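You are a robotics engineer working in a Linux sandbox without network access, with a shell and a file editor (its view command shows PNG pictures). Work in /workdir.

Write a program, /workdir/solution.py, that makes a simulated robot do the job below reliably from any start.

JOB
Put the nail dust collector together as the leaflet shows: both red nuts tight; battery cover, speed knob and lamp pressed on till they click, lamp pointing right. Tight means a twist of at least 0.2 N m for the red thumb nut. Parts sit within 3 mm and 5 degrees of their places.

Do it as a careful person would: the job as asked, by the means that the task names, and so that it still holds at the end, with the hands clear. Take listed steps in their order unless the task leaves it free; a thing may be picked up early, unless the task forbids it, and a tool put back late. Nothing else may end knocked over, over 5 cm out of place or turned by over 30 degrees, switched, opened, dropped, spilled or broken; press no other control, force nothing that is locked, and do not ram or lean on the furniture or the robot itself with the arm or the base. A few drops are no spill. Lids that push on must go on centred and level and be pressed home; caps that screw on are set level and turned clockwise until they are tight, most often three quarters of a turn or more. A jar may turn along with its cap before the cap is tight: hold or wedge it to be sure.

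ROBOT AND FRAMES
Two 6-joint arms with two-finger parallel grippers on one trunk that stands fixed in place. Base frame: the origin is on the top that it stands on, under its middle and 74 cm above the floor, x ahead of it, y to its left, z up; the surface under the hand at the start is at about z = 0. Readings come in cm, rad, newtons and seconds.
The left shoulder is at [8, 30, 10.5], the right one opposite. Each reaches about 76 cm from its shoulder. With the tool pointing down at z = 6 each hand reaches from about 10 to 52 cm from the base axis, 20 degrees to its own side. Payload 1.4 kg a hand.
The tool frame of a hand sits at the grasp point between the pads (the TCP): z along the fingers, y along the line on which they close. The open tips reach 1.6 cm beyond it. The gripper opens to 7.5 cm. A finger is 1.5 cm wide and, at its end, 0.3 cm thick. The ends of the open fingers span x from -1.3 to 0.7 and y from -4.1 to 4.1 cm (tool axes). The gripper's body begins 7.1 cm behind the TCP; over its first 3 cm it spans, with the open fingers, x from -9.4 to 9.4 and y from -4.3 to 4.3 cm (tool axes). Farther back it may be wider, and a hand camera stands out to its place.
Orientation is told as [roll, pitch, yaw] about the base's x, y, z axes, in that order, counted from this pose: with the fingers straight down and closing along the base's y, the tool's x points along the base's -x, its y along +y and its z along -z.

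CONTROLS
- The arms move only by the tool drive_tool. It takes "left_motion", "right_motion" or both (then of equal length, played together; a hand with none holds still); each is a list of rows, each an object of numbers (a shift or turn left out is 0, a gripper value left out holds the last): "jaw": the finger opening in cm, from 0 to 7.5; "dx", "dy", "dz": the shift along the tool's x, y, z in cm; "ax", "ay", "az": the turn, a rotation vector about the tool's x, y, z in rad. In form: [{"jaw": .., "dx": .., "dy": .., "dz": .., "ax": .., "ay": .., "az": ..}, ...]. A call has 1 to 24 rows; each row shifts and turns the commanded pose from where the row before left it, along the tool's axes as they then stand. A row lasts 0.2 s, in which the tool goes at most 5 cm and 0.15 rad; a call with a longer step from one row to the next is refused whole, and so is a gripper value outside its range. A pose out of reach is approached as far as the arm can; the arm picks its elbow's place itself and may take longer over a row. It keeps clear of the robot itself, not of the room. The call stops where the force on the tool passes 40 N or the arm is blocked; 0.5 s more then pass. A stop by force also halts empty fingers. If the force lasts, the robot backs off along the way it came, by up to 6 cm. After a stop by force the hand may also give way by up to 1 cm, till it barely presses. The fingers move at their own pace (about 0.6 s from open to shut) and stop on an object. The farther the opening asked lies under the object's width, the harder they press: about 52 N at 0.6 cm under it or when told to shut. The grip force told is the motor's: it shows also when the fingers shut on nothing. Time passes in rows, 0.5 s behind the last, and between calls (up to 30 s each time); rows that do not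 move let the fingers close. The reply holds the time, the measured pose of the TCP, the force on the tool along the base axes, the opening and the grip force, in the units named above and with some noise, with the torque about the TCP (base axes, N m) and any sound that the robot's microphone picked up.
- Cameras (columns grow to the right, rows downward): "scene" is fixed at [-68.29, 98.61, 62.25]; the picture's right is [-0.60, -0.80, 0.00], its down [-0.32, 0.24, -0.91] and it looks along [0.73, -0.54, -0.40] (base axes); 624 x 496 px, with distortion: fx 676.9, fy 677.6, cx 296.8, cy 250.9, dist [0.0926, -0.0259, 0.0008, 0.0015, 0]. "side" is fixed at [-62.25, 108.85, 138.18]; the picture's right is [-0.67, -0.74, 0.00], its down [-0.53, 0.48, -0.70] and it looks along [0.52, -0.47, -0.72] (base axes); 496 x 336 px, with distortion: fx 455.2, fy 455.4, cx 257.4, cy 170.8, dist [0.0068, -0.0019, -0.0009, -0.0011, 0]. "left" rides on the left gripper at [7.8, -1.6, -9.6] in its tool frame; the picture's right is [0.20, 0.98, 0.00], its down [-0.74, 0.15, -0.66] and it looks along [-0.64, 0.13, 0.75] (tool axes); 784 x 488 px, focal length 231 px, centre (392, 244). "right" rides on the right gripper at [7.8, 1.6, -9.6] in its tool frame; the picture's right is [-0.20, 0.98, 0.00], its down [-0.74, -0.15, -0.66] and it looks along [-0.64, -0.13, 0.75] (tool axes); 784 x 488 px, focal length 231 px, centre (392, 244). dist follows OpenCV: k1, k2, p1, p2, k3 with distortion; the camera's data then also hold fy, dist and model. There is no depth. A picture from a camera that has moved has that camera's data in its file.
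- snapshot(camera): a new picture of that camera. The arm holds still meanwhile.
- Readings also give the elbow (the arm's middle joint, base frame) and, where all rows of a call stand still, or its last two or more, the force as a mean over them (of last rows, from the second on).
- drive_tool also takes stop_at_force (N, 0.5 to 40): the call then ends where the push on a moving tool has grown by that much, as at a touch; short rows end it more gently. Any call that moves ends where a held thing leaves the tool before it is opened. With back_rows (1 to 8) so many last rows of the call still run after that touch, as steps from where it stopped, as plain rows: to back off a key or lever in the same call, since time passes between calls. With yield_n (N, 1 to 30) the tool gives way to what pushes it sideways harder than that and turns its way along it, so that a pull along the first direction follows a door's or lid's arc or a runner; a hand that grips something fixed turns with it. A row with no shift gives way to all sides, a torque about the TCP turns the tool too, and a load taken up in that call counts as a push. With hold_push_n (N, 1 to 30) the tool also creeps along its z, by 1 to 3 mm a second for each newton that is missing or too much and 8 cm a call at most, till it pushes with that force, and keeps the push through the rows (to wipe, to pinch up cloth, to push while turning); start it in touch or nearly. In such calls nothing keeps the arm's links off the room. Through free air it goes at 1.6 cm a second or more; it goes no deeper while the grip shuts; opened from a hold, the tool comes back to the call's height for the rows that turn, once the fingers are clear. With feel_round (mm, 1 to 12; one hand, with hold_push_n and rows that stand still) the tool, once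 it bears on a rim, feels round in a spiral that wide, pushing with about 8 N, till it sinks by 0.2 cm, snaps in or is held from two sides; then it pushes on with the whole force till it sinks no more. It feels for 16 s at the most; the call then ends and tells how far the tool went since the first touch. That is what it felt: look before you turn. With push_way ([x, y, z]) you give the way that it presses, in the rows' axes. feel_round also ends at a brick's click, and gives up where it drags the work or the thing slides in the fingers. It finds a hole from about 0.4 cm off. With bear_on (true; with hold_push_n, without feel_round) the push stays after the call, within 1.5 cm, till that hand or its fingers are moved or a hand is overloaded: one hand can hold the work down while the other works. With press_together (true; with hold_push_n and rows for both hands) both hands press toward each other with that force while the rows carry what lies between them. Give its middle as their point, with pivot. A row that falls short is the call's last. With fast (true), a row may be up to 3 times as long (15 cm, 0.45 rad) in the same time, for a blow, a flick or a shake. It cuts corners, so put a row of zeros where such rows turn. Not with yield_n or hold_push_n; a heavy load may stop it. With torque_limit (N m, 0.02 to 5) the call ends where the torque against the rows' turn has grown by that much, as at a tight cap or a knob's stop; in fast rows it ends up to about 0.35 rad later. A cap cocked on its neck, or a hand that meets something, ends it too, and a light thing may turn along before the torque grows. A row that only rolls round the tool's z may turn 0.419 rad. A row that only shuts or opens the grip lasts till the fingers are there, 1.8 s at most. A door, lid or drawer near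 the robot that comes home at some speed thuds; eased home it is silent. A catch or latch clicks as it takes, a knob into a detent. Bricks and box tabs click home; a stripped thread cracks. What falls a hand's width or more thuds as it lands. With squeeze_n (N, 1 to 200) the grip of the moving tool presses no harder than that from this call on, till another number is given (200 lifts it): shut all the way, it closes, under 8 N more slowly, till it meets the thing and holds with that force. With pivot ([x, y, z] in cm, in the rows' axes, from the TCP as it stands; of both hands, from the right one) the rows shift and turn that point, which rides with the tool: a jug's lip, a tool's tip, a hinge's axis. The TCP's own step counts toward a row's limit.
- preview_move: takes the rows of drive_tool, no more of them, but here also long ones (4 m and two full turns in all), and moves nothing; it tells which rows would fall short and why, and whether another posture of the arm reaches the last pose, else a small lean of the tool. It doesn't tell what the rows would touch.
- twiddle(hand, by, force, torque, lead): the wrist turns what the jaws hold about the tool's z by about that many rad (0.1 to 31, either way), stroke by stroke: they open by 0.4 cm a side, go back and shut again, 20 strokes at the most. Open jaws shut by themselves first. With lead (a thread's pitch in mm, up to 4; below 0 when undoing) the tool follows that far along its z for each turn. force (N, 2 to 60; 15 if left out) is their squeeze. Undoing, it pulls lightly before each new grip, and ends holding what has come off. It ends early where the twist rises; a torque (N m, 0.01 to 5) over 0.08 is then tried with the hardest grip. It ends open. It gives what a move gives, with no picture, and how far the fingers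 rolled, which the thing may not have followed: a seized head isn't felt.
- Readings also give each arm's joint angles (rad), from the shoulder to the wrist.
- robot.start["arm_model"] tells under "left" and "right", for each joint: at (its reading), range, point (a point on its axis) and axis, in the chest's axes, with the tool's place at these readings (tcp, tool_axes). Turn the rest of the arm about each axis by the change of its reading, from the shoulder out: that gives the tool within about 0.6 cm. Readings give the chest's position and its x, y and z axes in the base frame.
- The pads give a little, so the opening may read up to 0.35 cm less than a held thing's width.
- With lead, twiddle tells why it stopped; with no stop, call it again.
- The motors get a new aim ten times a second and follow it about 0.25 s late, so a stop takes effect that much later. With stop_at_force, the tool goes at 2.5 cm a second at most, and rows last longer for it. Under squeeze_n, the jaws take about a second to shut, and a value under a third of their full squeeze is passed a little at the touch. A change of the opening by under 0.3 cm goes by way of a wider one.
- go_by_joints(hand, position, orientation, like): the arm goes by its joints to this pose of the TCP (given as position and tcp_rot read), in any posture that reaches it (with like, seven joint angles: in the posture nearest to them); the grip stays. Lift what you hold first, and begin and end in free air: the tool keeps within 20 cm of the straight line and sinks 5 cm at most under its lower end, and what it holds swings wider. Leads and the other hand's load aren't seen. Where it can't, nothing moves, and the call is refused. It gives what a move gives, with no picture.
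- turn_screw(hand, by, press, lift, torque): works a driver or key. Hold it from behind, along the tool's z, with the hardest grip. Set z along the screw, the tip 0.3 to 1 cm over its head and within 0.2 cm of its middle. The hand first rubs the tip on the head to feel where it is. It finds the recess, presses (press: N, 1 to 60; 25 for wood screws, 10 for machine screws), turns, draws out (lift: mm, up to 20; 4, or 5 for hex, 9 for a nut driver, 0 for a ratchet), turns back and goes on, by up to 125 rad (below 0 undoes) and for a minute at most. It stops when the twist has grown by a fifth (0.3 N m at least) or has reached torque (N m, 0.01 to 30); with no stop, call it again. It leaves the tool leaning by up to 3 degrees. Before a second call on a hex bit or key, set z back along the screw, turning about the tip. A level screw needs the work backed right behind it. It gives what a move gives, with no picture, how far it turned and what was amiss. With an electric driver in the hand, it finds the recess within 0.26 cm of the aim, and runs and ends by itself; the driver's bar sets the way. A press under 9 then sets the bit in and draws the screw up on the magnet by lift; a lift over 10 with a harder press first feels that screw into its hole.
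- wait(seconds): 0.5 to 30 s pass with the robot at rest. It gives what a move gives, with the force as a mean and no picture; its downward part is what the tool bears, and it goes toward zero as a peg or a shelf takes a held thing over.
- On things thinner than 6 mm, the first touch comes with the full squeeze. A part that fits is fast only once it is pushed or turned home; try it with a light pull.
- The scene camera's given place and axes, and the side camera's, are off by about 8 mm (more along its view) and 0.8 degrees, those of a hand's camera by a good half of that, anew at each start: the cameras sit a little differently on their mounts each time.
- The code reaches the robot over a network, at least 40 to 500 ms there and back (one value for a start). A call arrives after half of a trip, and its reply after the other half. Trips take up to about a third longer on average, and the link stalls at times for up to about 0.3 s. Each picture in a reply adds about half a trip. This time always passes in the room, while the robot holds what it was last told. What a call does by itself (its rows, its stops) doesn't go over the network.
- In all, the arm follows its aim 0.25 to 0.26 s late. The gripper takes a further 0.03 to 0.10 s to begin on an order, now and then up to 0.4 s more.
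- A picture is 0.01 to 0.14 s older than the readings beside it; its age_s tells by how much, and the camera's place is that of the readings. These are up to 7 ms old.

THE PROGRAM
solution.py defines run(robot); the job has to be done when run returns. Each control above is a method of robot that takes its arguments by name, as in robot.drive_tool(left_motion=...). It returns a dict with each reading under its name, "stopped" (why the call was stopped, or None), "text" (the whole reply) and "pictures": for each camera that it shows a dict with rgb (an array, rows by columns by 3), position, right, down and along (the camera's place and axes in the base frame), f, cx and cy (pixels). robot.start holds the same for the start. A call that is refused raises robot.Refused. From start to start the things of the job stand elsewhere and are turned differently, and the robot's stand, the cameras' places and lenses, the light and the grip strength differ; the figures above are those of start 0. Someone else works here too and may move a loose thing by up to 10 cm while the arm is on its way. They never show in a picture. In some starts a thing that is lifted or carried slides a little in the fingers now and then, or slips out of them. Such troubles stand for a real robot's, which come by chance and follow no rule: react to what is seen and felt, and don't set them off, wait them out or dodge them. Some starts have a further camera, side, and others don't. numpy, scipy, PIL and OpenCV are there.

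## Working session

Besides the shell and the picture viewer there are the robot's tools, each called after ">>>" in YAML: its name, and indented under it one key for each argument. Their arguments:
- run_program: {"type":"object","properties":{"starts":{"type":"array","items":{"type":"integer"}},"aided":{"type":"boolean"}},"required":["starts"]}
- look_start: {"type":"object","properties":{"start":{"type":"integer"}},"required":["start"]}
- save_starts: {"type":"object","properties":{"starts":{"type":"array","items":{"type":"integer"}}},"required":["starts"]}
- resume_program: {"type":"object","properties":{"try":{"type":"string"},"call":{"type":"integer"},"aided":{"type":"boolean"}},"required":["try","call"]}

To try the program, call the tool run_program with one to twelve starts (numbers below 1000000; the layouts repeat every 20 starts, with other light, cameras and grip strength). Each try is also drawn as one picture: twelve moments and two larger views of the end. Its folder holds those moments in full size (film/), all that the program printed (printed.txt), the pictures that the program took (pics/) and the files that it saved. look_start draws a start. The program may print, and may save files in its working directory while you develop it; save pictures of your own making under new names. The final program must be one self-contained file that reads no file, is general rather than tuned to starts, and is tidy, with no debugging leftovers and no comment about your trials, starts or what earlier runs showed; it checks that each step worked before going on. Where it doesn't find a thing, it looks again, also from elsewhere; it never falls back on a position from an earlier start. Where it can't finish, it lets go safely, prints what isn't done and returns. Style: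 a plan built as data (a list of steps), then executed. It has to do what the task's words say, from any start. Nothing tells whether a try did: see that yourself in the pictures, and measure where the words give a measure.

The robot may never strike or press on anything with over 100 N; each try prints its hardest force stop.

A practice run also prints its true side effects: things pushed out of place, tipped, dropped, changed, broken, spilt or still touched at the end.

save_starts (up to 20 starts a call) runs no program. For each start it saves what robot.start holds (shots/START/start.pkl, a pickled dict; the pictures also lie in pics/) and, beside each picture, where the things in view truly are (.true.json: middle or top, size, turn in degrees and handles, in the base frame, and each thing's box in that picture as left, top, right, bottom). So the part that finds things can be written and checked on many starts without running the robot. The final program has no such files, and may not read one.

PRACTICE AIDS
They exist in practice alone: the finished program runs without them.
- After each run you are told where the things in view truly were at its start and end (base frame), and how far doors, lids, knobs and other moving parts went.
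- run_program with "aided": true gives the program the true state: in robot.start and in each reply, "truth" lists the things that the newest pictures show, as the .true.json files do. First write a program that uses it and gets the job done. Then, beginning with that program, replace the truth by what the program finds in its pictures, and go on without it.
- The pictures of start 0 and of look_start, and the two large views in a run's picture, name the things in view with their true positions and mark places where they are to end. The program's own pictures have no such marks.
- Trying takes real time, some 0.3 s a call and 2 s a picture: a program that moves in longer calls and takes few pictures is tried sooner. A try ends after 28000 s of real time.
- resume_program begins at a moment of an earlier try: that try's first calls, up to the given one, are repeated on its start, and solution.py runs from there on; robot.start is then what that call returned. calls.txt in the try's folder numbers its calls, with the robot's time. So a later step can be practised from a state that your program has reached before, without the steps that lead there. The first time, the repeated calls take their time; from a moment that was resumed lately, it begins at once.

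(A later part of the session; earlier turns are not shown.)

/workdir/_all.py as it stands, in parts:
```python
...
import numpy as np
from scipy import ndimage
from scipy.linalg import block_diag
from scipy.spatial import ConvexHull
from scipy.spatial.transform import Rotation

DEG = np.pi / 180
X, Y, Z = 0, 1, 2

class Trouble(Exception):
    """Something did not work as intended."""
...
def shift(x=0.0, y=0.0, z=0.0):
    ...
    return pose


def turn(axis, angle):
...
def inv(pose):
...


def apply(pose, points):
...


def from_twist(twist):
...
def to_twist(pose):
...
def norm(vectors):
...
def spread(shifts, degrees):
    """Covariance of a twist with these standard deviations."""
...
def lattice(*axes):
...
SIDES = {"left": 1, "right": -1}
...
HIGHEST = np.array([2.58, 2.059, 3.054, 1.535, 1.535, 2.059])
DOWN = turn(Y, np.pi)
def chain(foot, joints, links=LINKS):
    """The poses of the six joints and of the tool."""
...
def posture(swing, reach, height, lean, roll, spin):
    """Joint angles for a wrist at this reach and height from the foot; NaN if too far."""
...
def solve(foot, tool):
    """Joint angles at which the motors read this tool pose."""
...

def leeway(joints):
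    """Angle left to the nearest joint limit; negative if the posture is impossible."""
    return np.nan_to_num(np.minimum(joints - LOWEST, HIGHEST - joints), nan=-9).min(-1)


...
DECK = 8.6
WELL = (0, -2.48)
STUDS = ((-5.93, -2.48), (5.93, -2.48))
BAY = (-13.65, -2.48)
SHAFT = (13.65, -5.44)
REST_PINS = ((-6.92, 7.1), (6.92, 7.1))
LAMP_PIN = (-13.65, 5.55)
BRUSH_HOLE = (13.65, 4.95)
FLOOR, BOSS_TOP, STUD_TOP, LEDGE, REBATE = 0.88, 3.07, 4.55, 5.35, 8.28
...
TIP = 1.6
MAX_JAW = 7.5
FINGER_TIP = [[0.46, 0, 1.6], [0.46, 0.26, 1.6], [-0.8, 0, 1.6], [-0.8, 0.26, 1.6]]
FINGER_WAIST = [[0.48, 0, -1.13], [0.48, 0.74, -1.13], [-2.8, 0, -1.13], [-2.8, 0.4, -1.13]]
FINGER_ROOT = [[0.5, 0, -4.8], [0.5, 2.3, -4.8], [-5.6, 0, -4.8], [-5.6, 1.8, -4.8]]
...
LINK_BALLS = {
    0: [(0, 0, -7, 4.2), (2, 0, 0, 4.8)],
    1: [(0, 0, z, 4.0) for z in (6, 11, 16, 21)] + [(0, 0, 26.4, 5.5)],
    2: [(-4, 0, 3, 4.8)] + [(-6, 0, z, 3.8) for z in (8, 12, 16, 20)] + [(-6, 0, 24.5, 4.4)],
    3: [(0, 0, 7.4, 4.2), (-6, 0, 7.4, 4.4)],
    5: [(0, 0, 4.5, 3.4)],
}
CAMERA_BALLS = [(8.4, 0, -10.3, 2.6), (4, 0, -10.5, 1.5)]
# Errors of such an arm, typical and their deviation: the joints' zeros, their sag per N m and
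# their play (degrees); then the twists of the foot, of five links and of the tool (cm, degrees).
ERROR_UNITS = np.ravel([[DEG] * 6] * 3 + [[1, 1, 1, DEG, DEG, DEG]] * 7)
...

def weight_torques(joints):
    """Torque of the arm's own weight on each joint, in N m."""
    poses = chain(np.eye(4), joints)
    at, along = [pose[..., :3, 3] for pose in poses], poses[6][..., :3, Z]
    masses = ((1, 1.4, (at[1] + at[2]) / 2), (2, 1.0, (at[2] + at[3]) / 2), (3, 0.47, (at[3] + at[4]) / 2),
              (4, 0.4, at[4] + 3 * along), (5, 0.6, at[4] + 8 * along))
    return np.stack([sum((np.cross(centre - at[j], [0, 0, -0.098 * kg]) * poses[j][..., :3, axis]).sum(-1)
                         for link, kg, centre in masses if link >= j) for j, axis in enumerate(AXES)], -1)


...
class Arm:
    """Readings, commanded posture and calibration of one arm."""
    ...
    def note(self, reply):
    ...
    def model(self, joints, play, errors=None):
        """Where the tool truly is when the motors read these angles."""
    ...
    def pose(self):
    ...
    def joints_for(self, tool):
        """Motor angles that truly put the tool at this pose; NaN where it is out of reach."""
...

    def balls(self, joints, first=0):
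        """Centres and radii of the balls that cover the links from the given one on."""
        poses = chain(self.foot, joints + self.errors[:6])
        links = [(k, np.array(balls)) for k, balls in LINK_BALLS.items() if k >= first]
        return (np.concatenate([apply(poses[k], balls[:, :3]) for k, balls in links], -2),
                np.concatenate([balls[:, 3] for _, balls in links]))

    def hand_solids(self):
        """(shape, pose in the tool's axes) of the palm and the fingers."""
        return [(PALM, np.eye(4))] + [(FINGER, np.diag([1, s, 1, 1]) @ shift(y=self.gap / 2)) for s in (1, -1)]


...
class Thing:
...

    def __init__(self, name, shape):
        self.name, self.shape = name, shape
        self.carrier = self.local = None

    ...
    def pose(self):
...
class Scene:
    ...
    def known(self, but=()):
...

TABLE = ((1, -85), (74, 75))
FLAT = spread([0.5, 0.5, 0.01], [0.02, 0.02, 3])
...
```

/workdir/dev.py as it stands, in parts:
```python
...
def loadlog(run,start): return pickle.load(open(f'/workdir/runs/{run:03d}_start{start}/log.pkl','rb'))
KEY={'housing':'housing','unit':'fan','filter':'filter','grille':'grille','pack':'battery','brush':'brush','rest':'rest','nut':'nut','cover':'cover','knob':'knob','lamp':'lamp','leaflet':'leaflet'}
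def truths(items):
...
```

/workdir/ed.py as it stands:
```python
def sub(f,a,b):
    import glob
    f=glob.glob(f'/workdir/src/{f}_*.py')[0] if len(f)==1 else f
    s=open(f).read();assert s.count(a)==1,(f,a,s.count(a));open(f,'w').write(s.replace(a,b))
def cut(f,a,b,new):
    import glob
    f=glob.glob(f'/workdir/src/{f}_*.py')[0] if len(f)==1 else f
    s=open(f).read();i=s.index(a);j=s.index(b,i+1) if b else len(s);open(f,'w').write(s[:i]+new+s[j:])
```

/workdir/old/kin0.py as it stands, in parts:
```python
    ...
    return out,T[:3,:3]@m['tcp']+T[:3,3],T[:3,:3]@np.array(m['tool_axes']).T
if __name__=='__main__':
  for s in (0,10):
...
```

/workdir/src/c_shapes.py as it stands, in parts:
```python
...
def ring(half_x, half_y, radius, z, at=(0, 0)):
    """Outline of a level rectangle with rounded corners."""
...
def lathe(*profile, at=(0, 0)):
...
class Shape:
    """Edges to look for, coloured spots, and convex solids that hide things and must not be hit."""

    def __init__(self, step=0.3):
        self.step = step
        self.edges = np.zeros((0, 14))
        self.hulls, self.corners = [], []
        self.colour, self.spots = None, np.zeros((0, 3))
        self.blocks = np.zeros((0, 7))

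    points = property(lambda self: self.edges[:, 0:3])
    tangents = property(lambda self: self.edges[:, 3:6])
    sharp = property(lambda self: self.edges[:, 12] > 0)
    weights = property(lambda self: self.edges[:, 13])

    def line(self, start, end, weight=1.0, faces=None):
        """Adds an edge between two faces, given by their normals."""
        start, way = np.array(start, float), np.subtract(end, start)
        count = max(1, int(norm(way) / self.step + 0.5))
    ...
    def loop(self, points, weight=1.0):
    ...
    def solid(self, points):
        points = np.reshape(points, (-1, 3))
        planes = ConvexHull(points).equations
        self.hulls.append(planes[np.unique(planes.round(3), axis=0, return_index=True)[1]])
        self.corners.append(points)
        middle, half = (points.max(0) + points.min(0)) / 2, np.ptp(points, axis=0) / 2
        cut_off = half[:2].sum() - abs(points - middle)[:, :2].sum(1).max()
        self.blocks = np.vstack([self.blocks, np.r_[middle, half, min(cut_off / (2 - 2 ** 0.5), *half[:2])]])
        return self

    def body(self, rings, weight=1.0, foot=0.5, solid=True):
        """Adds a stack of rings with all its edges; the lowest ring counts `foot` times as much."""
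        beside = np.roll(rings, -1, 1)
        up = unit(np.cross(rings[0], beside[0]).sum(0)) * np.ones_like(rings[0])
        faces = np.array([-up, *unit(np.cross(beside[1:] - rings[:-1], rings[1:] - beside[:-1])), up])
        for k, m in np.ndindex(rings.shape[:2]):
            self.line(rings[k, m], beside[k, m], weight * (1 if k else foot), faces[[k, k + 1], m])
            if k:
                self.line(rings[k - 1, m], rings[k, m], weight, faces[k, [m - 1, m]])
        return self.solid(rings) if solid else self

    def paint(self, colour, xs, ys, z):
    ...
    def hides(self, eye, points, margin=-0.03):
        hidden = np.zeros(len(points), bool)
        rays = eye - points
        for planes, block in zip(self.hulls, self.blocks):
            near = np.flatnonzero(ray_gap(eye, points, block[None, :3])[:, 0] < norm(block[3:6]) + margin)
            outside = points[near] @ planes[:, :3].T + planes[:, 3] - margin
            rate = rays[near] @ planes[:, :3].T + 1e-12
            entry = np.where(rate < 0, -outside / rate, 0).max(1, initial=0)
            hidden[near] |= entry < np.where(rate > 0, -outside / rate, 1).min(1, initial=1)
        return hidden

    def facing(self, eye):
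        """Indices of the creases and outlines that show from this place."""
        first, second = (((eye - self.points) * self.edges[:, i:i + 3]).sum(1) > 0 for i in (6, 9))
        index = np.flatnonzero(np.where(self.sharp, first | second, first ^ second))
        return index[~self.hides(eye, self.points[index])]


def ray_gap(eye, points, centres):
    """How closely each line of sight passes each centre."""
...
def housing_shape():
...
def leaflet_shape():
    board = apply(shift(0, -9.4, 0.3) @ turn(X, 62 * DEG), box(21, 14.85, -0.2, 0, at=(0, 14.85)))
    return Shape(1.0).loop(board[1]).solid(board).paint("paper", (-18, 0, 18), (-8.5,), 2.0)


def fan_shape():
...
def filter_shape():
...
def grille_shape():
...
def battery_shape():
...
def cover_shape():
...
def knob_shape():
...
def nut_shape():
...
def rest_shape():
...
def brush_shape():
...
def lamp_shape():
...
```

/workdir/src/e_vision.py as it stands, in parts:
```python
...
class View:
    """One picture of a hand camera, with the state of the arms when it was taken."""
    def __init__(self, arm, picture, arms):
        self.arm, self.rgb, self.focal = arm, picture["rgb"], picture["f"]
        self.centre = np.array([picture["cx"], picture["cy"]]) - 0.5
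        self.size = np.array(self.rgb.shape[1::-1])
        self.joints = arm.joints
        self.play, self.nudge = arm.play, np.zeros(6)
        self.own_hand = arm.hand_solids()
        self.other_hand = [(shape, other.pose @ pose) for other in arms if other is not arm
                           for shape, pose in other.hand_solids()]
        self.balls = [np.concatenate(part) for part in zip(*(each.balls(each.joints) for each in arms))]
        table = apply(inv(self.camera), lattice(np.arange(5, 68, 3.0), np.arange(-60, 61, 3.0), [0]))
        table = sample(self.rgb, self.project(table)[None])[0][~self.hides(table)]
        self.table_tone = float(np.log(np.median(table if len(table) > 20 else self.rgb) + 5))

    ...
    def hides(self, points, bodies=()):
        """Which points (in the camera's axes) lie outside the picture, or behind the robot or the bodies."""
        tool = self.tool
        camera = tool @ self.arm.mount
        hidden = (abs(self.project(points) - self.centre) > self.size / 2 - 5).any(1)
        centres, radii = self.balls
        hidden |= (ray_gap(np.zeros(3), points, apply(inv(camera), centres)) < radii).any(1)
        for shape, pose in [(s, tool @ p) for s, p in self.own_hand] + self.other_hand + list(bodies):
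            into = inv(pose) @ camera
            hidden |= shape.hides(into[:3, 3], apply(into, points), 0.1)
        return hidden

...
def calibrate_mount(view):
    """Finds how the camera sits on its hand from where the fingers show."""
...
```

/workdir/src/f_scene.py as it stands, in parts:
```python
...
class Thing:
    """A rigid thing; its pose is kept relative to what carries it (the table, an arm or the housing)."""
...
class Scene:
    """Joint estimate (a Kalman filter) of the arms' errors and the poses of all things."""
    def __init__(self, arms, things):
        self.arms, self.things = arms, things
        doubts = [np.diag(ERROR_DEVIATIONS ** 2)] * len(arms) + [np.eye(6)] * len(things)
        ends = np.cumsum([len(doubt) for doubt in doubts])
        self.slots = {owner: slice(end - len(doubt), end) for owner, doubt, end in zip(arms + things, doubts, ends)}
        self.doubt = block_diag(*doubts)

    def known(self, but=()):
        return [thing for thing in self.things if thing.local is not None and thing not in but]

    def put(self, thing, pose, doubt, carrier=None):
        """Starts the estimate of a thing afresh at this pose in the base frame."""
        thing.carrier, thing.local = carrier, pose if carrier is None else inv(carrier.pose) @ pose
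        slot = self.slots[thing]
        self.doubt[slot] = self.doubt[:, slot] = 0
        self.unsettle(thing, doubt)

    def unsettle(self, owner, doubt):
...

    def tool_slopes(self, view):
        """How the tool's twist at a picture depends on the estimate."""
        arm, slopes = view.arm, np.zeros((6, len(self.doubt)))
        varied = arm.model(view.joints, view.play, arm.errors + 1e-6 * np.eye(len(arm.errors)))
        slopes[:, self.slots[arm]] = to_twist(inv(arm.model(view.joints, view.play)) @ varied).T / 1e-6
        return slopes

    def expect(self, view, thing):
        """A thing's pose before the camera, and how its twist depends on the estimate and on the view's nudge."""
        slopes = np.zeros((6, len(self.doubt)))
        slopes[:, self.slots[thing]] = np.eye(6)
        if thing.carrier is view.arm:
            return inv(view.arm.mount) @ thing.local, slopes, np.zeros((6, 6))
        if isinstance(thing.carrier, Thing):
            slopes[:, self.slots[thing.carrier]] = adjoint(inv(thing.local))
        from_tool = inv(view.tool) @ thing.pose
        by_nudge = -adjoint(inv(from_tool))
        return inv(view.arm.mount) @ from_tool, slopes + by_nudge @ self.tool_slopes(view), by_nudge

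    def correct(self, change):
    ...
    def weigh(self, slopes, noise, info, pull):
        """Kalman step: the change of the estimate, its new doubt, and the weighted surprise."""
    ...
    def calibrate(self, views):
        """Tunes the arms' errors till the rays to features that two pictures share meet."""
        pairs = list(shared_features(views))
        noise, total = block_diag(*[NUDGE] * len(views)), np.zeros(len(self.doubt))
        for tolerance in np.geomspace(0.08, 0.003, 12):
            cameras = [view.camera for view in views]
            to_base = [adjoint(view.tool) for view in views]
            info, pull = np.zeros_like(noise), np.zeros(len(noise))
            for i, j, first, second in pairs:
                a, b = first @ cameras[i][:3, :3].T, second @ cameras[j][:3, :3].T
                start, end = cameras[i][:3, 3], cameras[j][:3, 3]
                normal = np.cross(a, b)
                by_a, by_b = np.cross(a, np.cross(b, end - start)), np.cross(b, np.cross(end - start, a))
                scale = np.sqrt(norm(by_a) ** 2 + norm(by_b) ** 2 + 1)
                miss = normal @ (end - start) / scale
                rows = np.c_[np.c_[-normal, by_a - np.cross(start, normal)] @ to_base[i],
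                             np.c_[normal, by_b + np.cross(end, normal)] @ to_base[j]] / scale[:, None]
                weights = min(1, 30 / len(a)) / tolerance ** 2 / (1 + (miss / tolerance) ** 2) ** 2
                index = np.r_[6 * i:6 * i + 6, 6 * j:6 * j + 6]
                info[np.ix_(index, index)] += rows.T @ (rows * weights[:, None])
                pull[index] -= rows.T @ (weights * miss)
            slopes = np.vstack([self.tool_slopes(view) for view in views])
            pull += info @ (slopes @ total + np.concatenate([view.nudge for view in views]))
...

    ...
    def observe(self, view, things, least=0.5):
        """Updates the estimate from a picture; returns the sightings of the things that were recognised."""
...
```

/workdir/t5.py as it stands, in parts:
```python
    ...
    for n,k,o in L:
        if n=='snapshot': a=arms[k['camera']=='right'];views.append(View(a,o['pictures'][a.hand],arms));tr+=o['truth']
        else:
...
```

```bash
cd /workdir && python - <<'EOF'
from ed import *
sub('f','''        self.doubt = block_diag(*doubts)
''','''        self.doubt = block_diag(*doubts)
        for arm in arms:
            self.anchor(arm)

    def anchor(self, arm):
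        """Uses that the readings place the fingers within millimetres in the middle of the arm's range."""
        read = arm.foot @ shift(33.7, 0, 1.5) @ DOWN
        joints, info = solve(arm.foot, read), inv(spread(0.35, 90))
        change, self.doubt, _ = self.weigh(self.tool_slopes(arm, joints, 0), 0, info,
                                           info @ to_twist(inv(arm.model(joints, 0)) @ read))
        self.correct(change)
''')
cut('f','    def tool_slopes','    def expect','''    def tool_slopes(self, arm, joints, play):
        """How the tool's twist in this posture depends on the estimate."""
        slopes = np.zeros((6, len(self.doubt)))
        varied = arm.model(joints, play, arm.errors + 1e-6 * np.eye(len(arm.errors)))
        slopes[:, self.slots[arm]] = to_twist(inv(arm.model(joints, play)) @ varied).T / 1e-6
        return slopes

''')
s=open('src/f_scene.py').read().replace('self.tool_slopes(view)','self.tool_slopes(view.arm, view.joints, view.play)');open('src/f_scene.py','w').write(s)
EOF
cat > t6.py <<'EOF'
from dev import *
SH={k:getattr(A,k+'_shape')() for k in KEY.values()}
for st in map(int,sys.argv[1:]):
    S,L=loadlog(7 if st<10 else 8,st);arms=[Arm(h,S) for h in SIDES];views=[];tr=list(S['truth']);t=time.time()
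    for n,k,o in L:
        if n=='snapshot': a=arms[k['camera']=='right'];views.append(View(a,o['pictures'][a.hand],arms));tr+=o['truth']
        else:
            for a in arms: a.note(o)
    for a in arms:
        for v in [v for v in views if v.arm is a][::4]+[View(a,dict(S['pictures'][a.hand],rgb=np.median([v.rgb for v in views if v.arm is a],0).astype(np.uint8)),arms)]:
            s=calibrate_mount(v);print(round(s.match,2),to_twist(inv(a.told_mount)@a.mount)/[1,1,1,DEG,DEG,DEG])
    tr=truths(tr);things=[Thing(k,SH[k]) for k,_ in tr];sc=Scene(arms,things);sc.calibrate(views)
    for a in arms: print((a.errors/ERROR_UNITS)[np.r_[:6,18:24]])
    for th,(k,P) in zip(things,tr): sc.put(th,P,FLAT)
    for v in views+views:
        sc.observe(v,things);v.q=[s.match for s in sc.last.values() if s]
    for v in views: print(v.arm.hand[0],v.joints,v.nudge/[1,1,1,DEG,DEG,DEG],np.round(np.mean(v.q),2),len(v.q))
    for a in arms: print((a.errors/ERROR_UNITS)[np.r_[:6,18:24]])
EOF
python t6.py 2
```

```text
0.69 [ 0.10  0.52  0.46  0.08 -0.26 -0.25]
0.77 [ 0.07  0.51  0.48 -0.15 -0.14 -0.10]
0.71 [ 0.07  0.53  0.46  0.03 -0.03 -0.19]
0.65 [ 0.05  0.55  0.46  0.29 -0.04 -0.37]
0.79 [ 0.08  0.52  0.46  0.15 -0.12 -0.15]
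0.8 [-0.27 -0.08 -0.15 -0.16 -0.13 -0.32]
0.71 [-0.22 -0.05 -0.13 -0.04 -0.32 -0.21]
0.78 [-0.24 -0.04 -0.15  0.09 -0.27 -0.35]
0.8 [-0.26 -0.08 -0.15 -0.14 -0.20 -0.31]
0.82 [-0.26 -0.06 -0.15 -0.03 -0.19 -0.28]
[ 0.04  0.44 -0.23  0.56 -0.21 -2.85  0.25 -0.01 -0.33  0.03 -0.69  0.00]
[-0.19  0.41 -0.20 -1.02 -2.16 -0.77 -0.11 -0.19 -0.46 -0.14 -1.12  0.00]
l [ 0.00  0.10  1.31  1.42  0.00 -0.00] [ 0.09  0.05 -0.09  0.10 -0.09 -0.04] 0.85 3
r [-0.00  0.11  1.30  1.43 -0.00 -0.00] [ 0.02  0.04 -0.03  0.02 -0.11  0.02] 0.82 9
l [-1.10 -0.19  1.70  1.48 -0.00 -0.00] [-0.04 -0.01  0.01 -0.17 -0.05 -0.05] 0.69 7
r [-1.10 -0.20  1.71  1.48  0.00  0.00] [-0.02 -0.04 -0.02  0.06  0.16  0.08] 0.78 9
l [-1.30 -0.26  1.57  1.44 -0.55  1.56] [-0.01  0.01  0.05 -0.05  0.05  0.10] 0.78 10
r [-1.30 -0.26  1.56  1.45 -0.54  1.57] [ 0.02  0.05 -0.05 -0.01  0.05  0.04] 0.85 11
l [-0.65 -0.27  1.58  1.44 -0.56  1.57] [-0.05 -0.02  0.00 -0.01  0.14  0.08] 0.86 4
r [-0.66 -0.26  1.57  1.44 -0.56  1.56] [ 0.01  0.03 -0.04 -0.06  0.07  0.04] 0.82 9
l [-0.01 -0.26  1.56  1.45 -0.56  1.56] [ 0.03  0.04 -0.02 -0.06  0.00 -0.02] 0.82 3
r [ 0.00 -0.27  1.57  1.44 -0.55  1.58] [-0.03  0.10  0.10  0.28  0.12  0.08] 0.81 6
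l [ 0.65 -0.28  1.57  1.44 -0.55  1.57] [-0.01 -0.01 -0.05 -0.03 -0.06 -0.07] 0.91 2
r [ 0.64 -0.27  1.57  1.46 -0.55  1.56] [-0.00 -0.01  0.01 -0.04 -0.02 -0.06] 0.91 5
l [ 1.31 -0.27  1.58  1.43 -0.55  1.58] [ 0.01  0.02 -0.02  0.13  0.05 -0.02] 0.81 1
r [ 1.29 -0.27  1.57  1.45 -0.56  1.56] [ 0.04 -0.11 -0.18 -0.19 -0.01 -0.21] 0.83 3
l [ 1.11 -0.21  1.72  1.47  0.00  0.01] [ 0.00  0.00  0.00  0.00  0.00  0.00] nan 0
r [ 1.10 -0.20  1.70  1.48 -0.01  0.01] [-0.05  0.04 -0.01  0.15 -0.06  0.03] 0.87 6
l [ 1.40  0.27  1.02  1.43  0.54 -1.56] [ 0.03  0.00  0.05  0.07 -0.06  0.03] 0.85 2
r [ 1.39  0.26  1.04  1.42  0.54 -1.57] [ 0.06  0.04 -0.01 -0.04  0.07  0.01] 0.91 4
l [ 0.79  0.26  1.06  1.40  0.55 -1.58] [ 0.02 -0.03  0.06 -0.01 -0.01 -0.02] 0.75 2
r [ 0.80  0.27  1.03  1.42  0.55 -1.57] [-0.08 -0.03  0.09 -0.10 -0.18 -0.09] 0.83 5
l [ 0.20  0.27  1.05  1.41  0.55 -1.57] [-0.02  0.05 -0.03  0.09  0.18  0.04] 0.83 4
r [ 0.20  0.27  1.03  1.43  0.55 -1.57] [-0.15 -0.06 -0.00 -0.07  0.12 -0.18] 0.81 7
l [-0.39  0.27  1.03  1.42  0.56 -1.57] [-0.09 -0.00  0.12 -0.16  0.04 -0.01] 0.82 6
r [-0.40  0.27  1.04  1.42  0.55 -1.57] [ 0.09 -0.02  0.00 -0.02 -0.20  0.11] 0.81 9
l [-0.99  0.28  1.01  1.43  0.55 -1.57] [ 0.03  0.03  0.07  0.01 -0.17  0.15] 0.75 12
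r [-0.99  0.28  1.02  1.43  0.55 -1.57] [ 0.10 -0.04  0.00 -0.05  0.01 -0.05] 0.8 7
[ 0.01  0.45 -0.09  0.33 -0.25 -2.77  0.18 -0.23 -0.42  0.18 -1.04  0.00]
[-0.46  0.40 -0.33 -0.96 -2.34 -0.83 -0.39 -0.20 -0.42 -0.37 -1.04  0.00]
numpy/_core/fromnumeric.py:3860: RuntimeWarning: Mean of empty slice.
  return _methods._mean(a, axis=axis, dtype=dtype,
numpy/_core/_methods.py:144: RuntimeWarning: invalid value encountered in scalar divide
  ret = ret.dtype.type(ret / rcount)
```

```bash
cd /workdir && python - <<'EOF'
from ed import *
cut('c','        self.hulls, self.corners = [], []','    points = property','''        self.solids = []
        self.radius = 0
        self.colour, self.spots = None, np.zeros((0, 3))

''')
cut('c','        self.hulls.append(','    def body(','''        planes = planes[np.unique(planes.round(3), axis=0, return_index=True)[1]]
        middle = (points.max(0) + points.min(0)) / 2
        self.solids.append((planes, middle, norm(points - middle).max()))
        self.radius = max(self.radius, norm(points).max())
        return self

''')
sub('c','''        for planes, block in zip(self.hulls, self.blocks):
            near = np.flatnonzero(ray_gap(eye, points, block[None, :3])[:, 0] < norm(block[3:6]) + margin)
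''','''        for planes, middle, radius in self.solids:
            near = np.flatnonzero(ray_gap(eye, points, middle[None])[:, 0] < radius + margin)
''')
sub('c','    def facing(self, eye):','''    def distance(self, points, limit):
        """A lower bound on each point's distance from the shape, up to the limit."""
        gaps = np.full(len(points), float(limit))
        close = np.flatnonzero(norm(points) < self.radius + limit)
        for planes, middle, radius in self.solids:
            near = close[norm(points[close] - middle) < radius + gaps[close]]
            gaps[near] = np.minimum(gaps[near], (points[near] @ planes[:, :3].T + planes[:, 3]).max(1))
        return gaps

    def facing(self, eye):''')
sub('c','''    return Shape(1.0).loop(board[1]).solid(board).paint(''','''    shape = Shape(1.0).loop(board[1]).solid([*board[1], (-21, 9.7, 0), (21, 9.7, 0)])
    return shape.paint(''')
sub('d','''    def balls(self''','''    def rough_joints_for(self, tool):
        """The same within a degree, quickly."""
        zero, _, _, foot, *_, tip = np.split(self.errors, 10)
        return solve(self.foot @ from_twist(foot), tool @ inv(from_twist(tip))) - zero

    def balls(self''')
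sub('d','''def weight_torques''','''def hand_probes(side, gap):
    """Balls (x, y, z, radius) in the tool's axes that stand for a hand when room is checked."""
    levels = np.array([FINGER_TIP, FINGER_WAIST, FINGER_ROOT])
    finger = np.vstack([*np.linspace(levels[0], levels[1], 4)[:-1], *np.linspace(levels[1], levels[2], 4)]) + [0, gap / 2, 0]
    points = np.vstack([finger, finger * [1, -1, 1], lattice(np.linspace(-7.2, 0.6, 5), np.linspace(-6, 6, 9), [-6.3])])
    return np.vstack([np.c_[points, np.zeros(len(points))], (8.4, -1.7 * side, -10.3, 2.6), (4, 0, -10.5, 1.5)])


def weight_torques''')
sub('d','CAMERA_BALLS = [(8.4, 0, -10.3, 2.6), (4, 0, -10.5, 1.5)]\n','MAST = Shape().solid(lathe((5.5, 0), (5, 6))).solid([ring(3.5, 3.5, 3.5, 6), ring(3.5, 3.5, 3.5, 60, (-15, 0))])\n')
sub('b','''def leeway''','''def withdrawn(joints, up, back):
    """This posture with the wrist raised and drawn in; the hand leans outwards where it has to."""
    x, y, z = np.moveaxis(chain(np.eye(4), joints)[4][..., :3, 3], -1, 0)
    swing, shoulder, elbow, pitch, roll, spin = np.moveaxis(joints, -1, 0)
    moved = posture(swing, np.hypot(x, y) - back, z + up, np.pi - shoulder - elbow - pitch, roll, spin)
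    moved[..., 3] = np.minimum(moved[..., 3], np.maximum(pitch, HIGHEST[3] - 0.04))
    return moved


def leeway''')
EOF
cat > src/h_parts.py <<'EOF'
# ---------------------------------------------------------------- the parts

TILTS = np.array([0, 7, 14, 21, 28, 34, 39, -8, -16, -24]) * DEG
ROUND = 15 * DEG


class Part(Thing):
    """A loose part: how it may be gripped and where it goes in the housing.

    It looks the same after a turn by `period`. The fingers close on `width` along its y (any way if
    `any_way`), their tips at `grip_height`. It starts to engage `travel` above its seat.
    """

    def __init__(self, name, shape, period, width, grip_height, seat, travel, any_way=False, tilts=TILTS):
        super().__init__(name, shape, period)
        self.width, self.grip_height, self.seat, self.travel = width, grip_height, shift(*seat), travel
        self.twins = turn(Z, np.arange(0, 2 * np.pi - 1e-6, period))
        self.tilts, ways = lattice(TILTS, np.arange(0, period - 1e-6, ROUND) if any_way else [0]).T
        self.fit_to_mount = np.isin(self.tilts, tilts)
        self.grips = (shift(z=grip_height + 0.63 * abs(np.sin(self.tilts))) @ turn(Z, ways) @ turn(Y, -self.tilts)
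                      @ DOWN @ shift(0.15, 0, -TIP))
        self.height = shape.points[:, Z].max()


def make_parts():
    half, whole, fan_foot = np.pi, 2 * np.pi, BOSS_TOP - 2.06
    ear_top = fan_foot + 2.45
    return [
        Part("filter", filter_shape(), half, 1.08, 1.45, (*WELL, LEDGE), REBATE - LEDGE),
        Part("grille", grille_shape(), half, 0.82, 0.55, (*WELL, REBATE), DECK - REBATE),
        Part("fan", fan_shape(), half, 3.58, 2.7, (*WELL, fan_foot), STUD_TOP - BOSS_TOP, any_way=True),
        Part("battery cover", cover_shape(), half, 4.44, 0.4, (*BAY, DECK), 1.3),
        Part("battery", battery_shape(), half, 3.6, 1.25, (*BAY, DECK - 1), 1.0),
        Part("brush", brush_shape(), ROUND, 3.6, 4.2, (*BRUSH_HOLE, DECK - 2.5), 2.5),
        Part("wrist rest", rest_shape(), half, 4.72, 0.8, (0, REST_PINS[0][1], DECK), 0.82),
        Part("speed knob", knob_shape(), ROUND, 2.6, 0.35, (*SHAFT, DECK), 1.0),
        Part("first nut", nut_shape(), ROUND, 2.52, 0.4, (*STUDS[0], ear_top), STUD_TOP - ear_top, tilts=[0]),
        Part("second nut", nut_shape(), ROUND, 2.52, 0.4, (*STUDS[1], ear_top), STUD_TOP - ear_top, tilts=[0]),
        Part("lamp", lamp_shape(), whole, 2.22, 2.05, (*LAMP_PIN, DECK), 1.0, any_way=True),
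    ]


EOF
python - <<'EOF'
from ed import *
sub('f','''    def __init__(self, name, shape):
        self.name, self.shape = name, shape''','''    def __init__(self, name, shape, period=2 * np.pi):
        self.name, self.shape, self.period = name, shape, period''')
sub('h','''The fingers close on `width` along its y (any way if
    `any_way`), their tips at''','''The fingers close on `width`, at one of the angles `ways`
    from its y, their tips at''')
sub('h','any_way=False','ways=(0,)')
sub('h','lattice(TILTS, np.arange(0, period - 1e-6, ROUND) if any_way else [0])','lattice(TILTS, np.radians(ways))')
sub('h','BOSS_TOP, any_way=True','BOSS_TOP, range(0, 180, 15)')
sub('h','1.0, any_way=True','1.0, range(0, 360, 15)')
sub('h','DECK), 1.3)','DECK), 1.3, [90])')
sub('h','DECK - 1), 1.0)','DECK - 1), 1.0, [90])')
EOF
cat > src/i_planner.py <<'EOF'
# ---------------------------------------------------------------- planning

HOVER = 1.5
SPARE_JAW = 2.0


def raised(pose, height):
    return shift(z=height) @ pose


class Planner:
    """Chooses grips, places and routes that the arms can reach without touching anything."""

    def __init__(self, scene):
        self.scene = scene

    def room_at(self, points, but=(), arms=(), limit=7):
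        """Distance from each point to the mast, the given arms and the known things."""
        flat = points.reshape(-1, 3)
        gaps = MAST.distance(flat, limit)
        for thing in self.scene.known(but):
            gaps = np.minimum(gaps, thing.shape.distance(apply(inv(thing.pose), flat), limit))
        for arm, links in arms:
            centres, radii = arm.balls(arm.joints, links)
            gaps = np.minimum(gaps, (cdist(flat, centres) - radii).min(1))
        return gaps.reshape(points.shape[:-1])

    def room(self, arm, joints, gap, but=(), loads=()):
        """Least distance from the arm, its hand and its loads to anything else, for each posture."""
        probes = [hand_probes(SIDES[arm.hand], gap)]
        for load in loads:
            points = apply(load.local, load.shape.points[::len(load.shape.points) // 70 + 1])
            probes.append(np.c_[points, np.zeros(len(points))])
        probes = np.vstack(probes)
        others = [(other, LINK_BALLS) for other in self.scene.arms if other is not arm]
        hand = apply(arm.model(joints, 0), probes[:, :3]), probes[:, 3], others + [(arm, (0, 1))]
        links = *arm.balls(joints, (1, 2, 3, 5)), others
        return np.minimum(*[
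            (np.minimum(self.room_at(points, [*but, *loads], arms, radii.max() + 2),
                        np.minimum(points[..., Z], WALL - points[..., X])) - radii).min(-1)
            for points, radii, arms in (hand, links)])

    def route(self, arm, goal):
        """Postures from the arm's aim to the goal, raised and drawn in no more than is needed."""
        loads = [thing for thing in self.scene.known() if thing.carrier is arm]
        ends = np.array([arm.aim, goal])
        line = np.linspace(*ends, int(abs(goal - arm.aim) @ [40, 30, 25, 10, 15, 12] / 2.5) + 2)
        from_end = np.arange(len(line)) * 0.4
        first, last = self.room(arm, ends, arm.gap, loads=loads) - 0.15
        needed = np.minimum(np.minimum(first + from_end, last + from_end[::-1]), 1.3)[:, None, None]
        for ups, backs in ((3, 1), (13, 1), (17, 7)):
            grid = withdrawn(line[:, None, None], 1.5 * np.arange(ups)[:, None], 3.0 * np.arange(backs))
            free = leeway(grid) > min(0.01, leeway(ends).min() - 1e-3)
            free[free] = (np.concatenate([self.room(arm, some, arm.gap, loads=loads) for some in batches(grid[free])])
                          > np.broadcast_to(needed, free.shape)[free])
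            cells = cheapest_way(free)
            if cells is not None:
                return grid[cells]
        raise Trouble("no free way for the %s arm" % arm.hand)

    def strain(self, arm, part, grips, rise):
        """How awkward these tool poses and the way up from them are for the joints; infinite if out of reach."""
        joints = [arm.rough_joints_for(raised(grips, height)) for height in (0, rise)]
        spare = np.minimum(leeway(joints[0]) - 0.04, leeway(joints[1]))
        return np.where(spare > 0.03, 0.06 / np.maximum(spare, 0.03) + 0.1 * abs(joints[0][..., 5]), np.inf)

    def crowding(self, arm, part, grip, rise, spare_jaw):
        """How tight it is for the hand on the way down to this pose; infinite if it would touch."""
        joints = arm.joints_for(raised(grip, np.array([0.3, rise / 2, rise])))
        if leeway(joints).min() < 0.02:
            return np.inf
        room = self.room(arm, joints, min(part.width + spare_jaw, MAX_JAW), [part]).min()
        return 0.3 / room if room > 0.3 else np.inf

    def options(self, arm, part, pose, rise, spare_jaw, wanted):
        """For each of the wanted grips: the cost and the tool pose of the best way to have it at this pose."""
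        tools = pose @ part.twins @ part.grips[:, None]
        strains = self.strain(arm, part, tools, rise)
        costs, chosen = np.full(len(tools), np.inf), tools[:, 0].copy()
        for g in np.flatnonzero(wanted):
            for t in np.argsort(strains[g]):
                if strains[g, t] + 0.5 < costs[g]:
                    cost = strains[g, t] + self.crowding(arm, part, tools[g, t], rise, spare_jaw)
                    if cost < costs[g]:
                        costs[g], chosen[g] = cost, tools[g, t]
        return costs + 1.5 * abs(part.tilts), chosen


def batches(items, size=300):
    return np.array_split(items, len(items) // size + 1)


def cheapest_way(free):
    """Cells on the shortest free way along a grid's first axis, keeping low on the others; None if blocked."""
    cells = np.argwhere(free)
    if not (free[0, 0, 0] and free[-1, 0, 0]):
        return None
    a, b = KDTree(cells).query_pairs(1.5, output_type="ndarray").T
    costs = norm(cells[a] - cells[b]) * (1 + 0.03 * (cells[a] + cells[b])[:, 1:].sum(1))
    _, previous = dijkstra(csr_matrix((costs, (a, b)), (len(cells),) * 2), False, 0, True)
    way = [np.searchsorted(cells[:, 0], len(free) - 1)]
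    while way[-1] > 0:
        way.append(previous[way[-1]])
    return tuple(cells[way[::-1]].T) if way[-1] == 0 else None


EOF
python - <<'EOF'
from ed import *
sub('a','''from scipy import ndimage
from scipy.linalg import block_diag
from scipy.spatial import ConvexHull
''','''from scipy.linalg import block_diag
from scipy.sparse import csr_matrix
from scipy.sparse.csgraph import dijkstra
from scipy.spatial import ConvexHull, KDTree
from scipy.spatial.distance import cdist
''')
cut('d','    def balls(self','    def hand_solids','''    def balls(self, joints, links):
        """Centres and radii of the balls that cover these links."""
        poses = chain(self.foot @ from_twist(self.errors[18:24]), joints + self.errors[:6])
        return (np.concatenate([apply(poses[k], np.array(LINK_BALLS[k])[:, :3]) for k in links], -2),
                np.array([ball[3] for k in links for ball in LINK_BALLS[k]]))

''')
sub('d','''    5: [(0, 0, 4.5, 3.4)],
''','''    5: [(0, 0, 4.5, 3.4)],
    6: [(-3, y, -6, 4.8) for y in (-3.5, 3.5)] + [(-1, y, -1, 2.6) for y in (-3.8, 3.8)] + [(8, 0, -10.3, 3), (4, 0, -10.5, 1.5)],
''')
cut('e','        self.other_hand =','        table = apply','''        self.balls = [np.concatenate(part) for part in
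                      zip(*(each.balls(each.joints, [k for k in LINK_BALLS if k < 6 or each is not arm]) for each in arms))]
''')
sub('e',' + self.other_hand','')
sub('g','TABLE = ((1, -85), (74, 75))','WALL = 72\nTABLE = ((1, -85), (WALL + 2, 75))')
EOF
cat > t7.py <<'EOF'
from dev import *
def world(st):
    S=pickle.load(open(f'shots/{st}/start.pkl','rb'));it=[]
    for f in glob.glob(f'shots/{st}/pics/*.true.json'): it+=json.load(open(f))['things']
    arms=[Arm(h,S) for h in SIDES];parts=make_parts();H=Thing('housing',housing_shape());Lf=Thing('leaflet',leaflet_shape());sc=Scene(arms,[H,Lf]+parts);tr=truths(it)
    if st==0: tr.append(('knob',shift(30.1,5.4)))
    if st in(10,13,19): tr.append(('leaflet',shift(60,-22)@turn(Z,-np.pi/2)))
    for k,P in tr: sc.put([t for t in sc.things if t.name.split()[-1]==k and t.local is None][0],P,FLAT)
    for a in arms: a.joints=a.aim=posture(SIDES[a.hand]*1.1,22,26,.15,0,0)
    return sc,arms,H,parts
if __name__=='__main__':
  for st in map(int,sys.argv[1:]):
    sc,arms,H,parts=world(st);pl=Planner(sc);out=[];t=time.time()
    for p in parts:
        txt='';direct=False;PK=[];MT=[]
        for a in arms:
            c1,_=pl.options(a,p,p.pose,2.5,2,p.tilts<9);c2,_=pl.options(a,p,H.pose@p.seat,p.travel+1,.8,p.fit_to_mount)
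            direct|=np.isfinite(c1+c2).any()
            f=lambda c:f"{a.hand[0]}{p.tilts[c.argmin()]/DEG:.0f}" if np.isfinite(c).any() else ''
            PK.append(f(c1));MT.append(f(c2))
        out.append(f"{p.name.split()[-1][:3]} {''.join(PK) or 'NONE'}{'>' if direct else '~'}{''.join(MT) or 'NONE'}")
    print(st,round(time.time()-t),' | '.join(out))
EOF
python t7.py 0 1 2 3 4 5 6 7 8 9 & sleep 1; python t7.py 10 11 12 13 14 15 16 17 18 19; wait
```

```text
10 6 fil l0r14>l28r0 | gri l21>l28r0 | fan r0>l21r0 | cov r0>l0r0 | bat r0>l0r0 | bru r34>r7 | res r28>l28r0 | kno r0>r0 | nut r0>l0r0 | nut r21>r0 | lam r0>l14r7
11 5 fil l0>l21r7 | gri l14>l21r7 | fan r0>l14r0 | cov r0>l7r28 | bat r28>l7r28 | bru r0>r14 | res r0>l39r21 | kno r0>l34r0 | nut l0r0>l0r0 | nut r0>r0 | lam r0>l21r28
12 5 fil l0r34>l0r0 | gri l7>l0r0 | fan r0>l0r0 | cov r0>l14r-16 | bat r14>l14r-16 | bru r0>l21r7 | res r0>r0 | kno r0>l7r0 | nut r21~l0r0 | nut r0>l0r0 | lam r0>l28r14
13 5 fil l0r0>l34r0 | gri l0r34>l34r0 | fan r0>l34r0 | cov r0>l21r0 | bat r0>l21r0 | bru r14>r7 | res r34>r0 | kno r0>r0 | nut r0>r0 | nut NONE~r0 | lam r28~l21r14
14 7 fil l0>l0r21 | gri l14>l0r21 | fan l7r0>l0r14 | cov l21r0>l7r7 | bat l28r0>l7r0 | bru l0r39>l14r39 | res r-8>l0r14 | kno l21r0>l0 | nut l0>l0r0 | nut l0>l0 | lam r7>l7r7
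15 5 fil l0>l0r-16 | gri l0>l0r-8 | fan r0>l0r7 | cov r0>l-16r21 | bat l28r0>l-8r21 | bru l39r0>l7r14 | res r14>l7r0 | kno r0>l0r14 | nut l34r0>l0r0 | nut r0>l0r0 | lam r21~l21r14
16 6 fil l0>l0 | gri l7>l0r34 | fan l7r0>l0r34 | cov r0~l0 | bat r0~l0 | bru l7r0>l14r28 | res NONE~l0 | kno l14r0>l0r14 | nut l14r0~l0 | nut l0>l0 | lam r0~l7
17 6 fil l0>l0 | gri l7>l0r39 | fan l0r0>l0 | cov r0>l7r-16 | bat r0>l7r-16 | bru r39~l7 | res r7>l0r34 | kno l7r0>l7 | nut l21r0>l0 | nut l7r21>l0 | lam r14>l7r21
18 6 fil l0>l7r0 | gri l7>l7r0 | fan l34r0>l0r0 | cov r0>l-24r21 | bat r0>l-24r21 | bru r0>l7r7 | res r-16>l14r0 | kno r0>l0r14 | nut r0>l0r0 | nut r0>l0r0 | lam r7>l28r14
19 5 fil l0r7>l-16r0 | gri l7>l-16r0 | fan r0>l14r0 | cov r0>l39r14 | bat r0>l39r7 | bru r0>l28r14 | res r-24>r0 | kno r0>l14r0 | nut r39~r0 | nut r0>l0r0 | lam r21>r7
0 8 fil l0>l0 | gri l28>l0 | fan l0r0>l0 | cov r0~l0r-24 | bat l14r0>l0r-24 | bru l0r0>l7 | res r21~l0 | kno l0r14>l7 | nut r0~l0 | nut l28r0~l0 | lam l14r0>l0r21
1 5 fil l0>l0 | gri l-16>l0 | fan l7r0>l0r39 | cov l21r0>l0 | bat r0~l0 | bru r14>l21r34 | res r7~l0 | kno l0r0>l7r21 | nut l0r7>l0 | nut NONE~l0 | lam r0~l14
2 6 fil l0r34>l14r0 | gri l14>l14r0 | fan r0>l7r0 | cov r0>l7r0 | bat r0>l7r0 | bru r7>l28r21 | res NONE~l7r0 | kno r0>l34r7 | nut r0>l0r0 | nut r0>l0r0 | lam r0>l7r7
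3 6 fil l0>l0r-8 | gri l0>l0r-8 | fan l21r0>l0r7 | cov r0>l14r28 | bat r0>l14r28 | bru r7>l7r7 | res r-16>l7r0 | kno l34r0>l0r14 | nut l-16r0>l0r0 | nut l28r0>l0r0 | lam r0>l21r14
4 6 fil l0>l0 | gri l21>l0 | fan l7r0>l0r34 | cov r0>l0r28 | bat r0>l0r28 | bru l0r0>l14 | res l0r7>l0 | kno r0~l14 | nut r-24~l0 | nut l21r0~l0 | lam r0~l7
5 7 fil l0>l0r34 | gri l-8>l0r34 | fan l0r0>l0r34 | cov l7r0>l0 | bat r0~l0 | bru l0r7>l21r28 | res r7~l0 | kno l0r0>l7r14 | nut r34~l0 | nut l7~l0 | lam r0~l7
6 6 fil l0>l0r34 | gri NONE~l0r34 | fan l0r0>l0r34 | cov r0~l0 | bat l34r0>l0 | bru l39r21>l14r21 | res r0~l0 | kno l0r0>l0r14 | nut l14r7>l0 | nut l0r0>l0 | lam r0~l7
7 7 fil l0>l0 | gri l21>l0 | fan l0r0>l0r39 | cov l21r0>l0 | bat r-24~l0 | bru l0r14>l14r28 | res NONE~l0 | kno l7r0>l0r21 | nut l34r0~l0 | nut l0r0>l0 | lam l21r0>l7
8 6 fil l0>l0r28 | gri l7>l0r28 | fan l7r0>l0r21 | cov r0~l0 | bat r0~l0 | bru l21r21>l14r21 | res NONE~l0 | kno l21r7>l7r14 | nut l0r0>l0 | nut l0r0>l0r0 | lam r0~l7
9 7 fil l0>l0r0 | gri l21>l0r0 | fan l39r0>l0r0 | cov r0>l0r7 | bat l-16r0>l0r7 | bru r0>l14r28 | res r0>l0r-24 | kno r0>l14r14 | nut l0r39>l0r0 | nut r21~l0r0 | lam r0>l0r14
```

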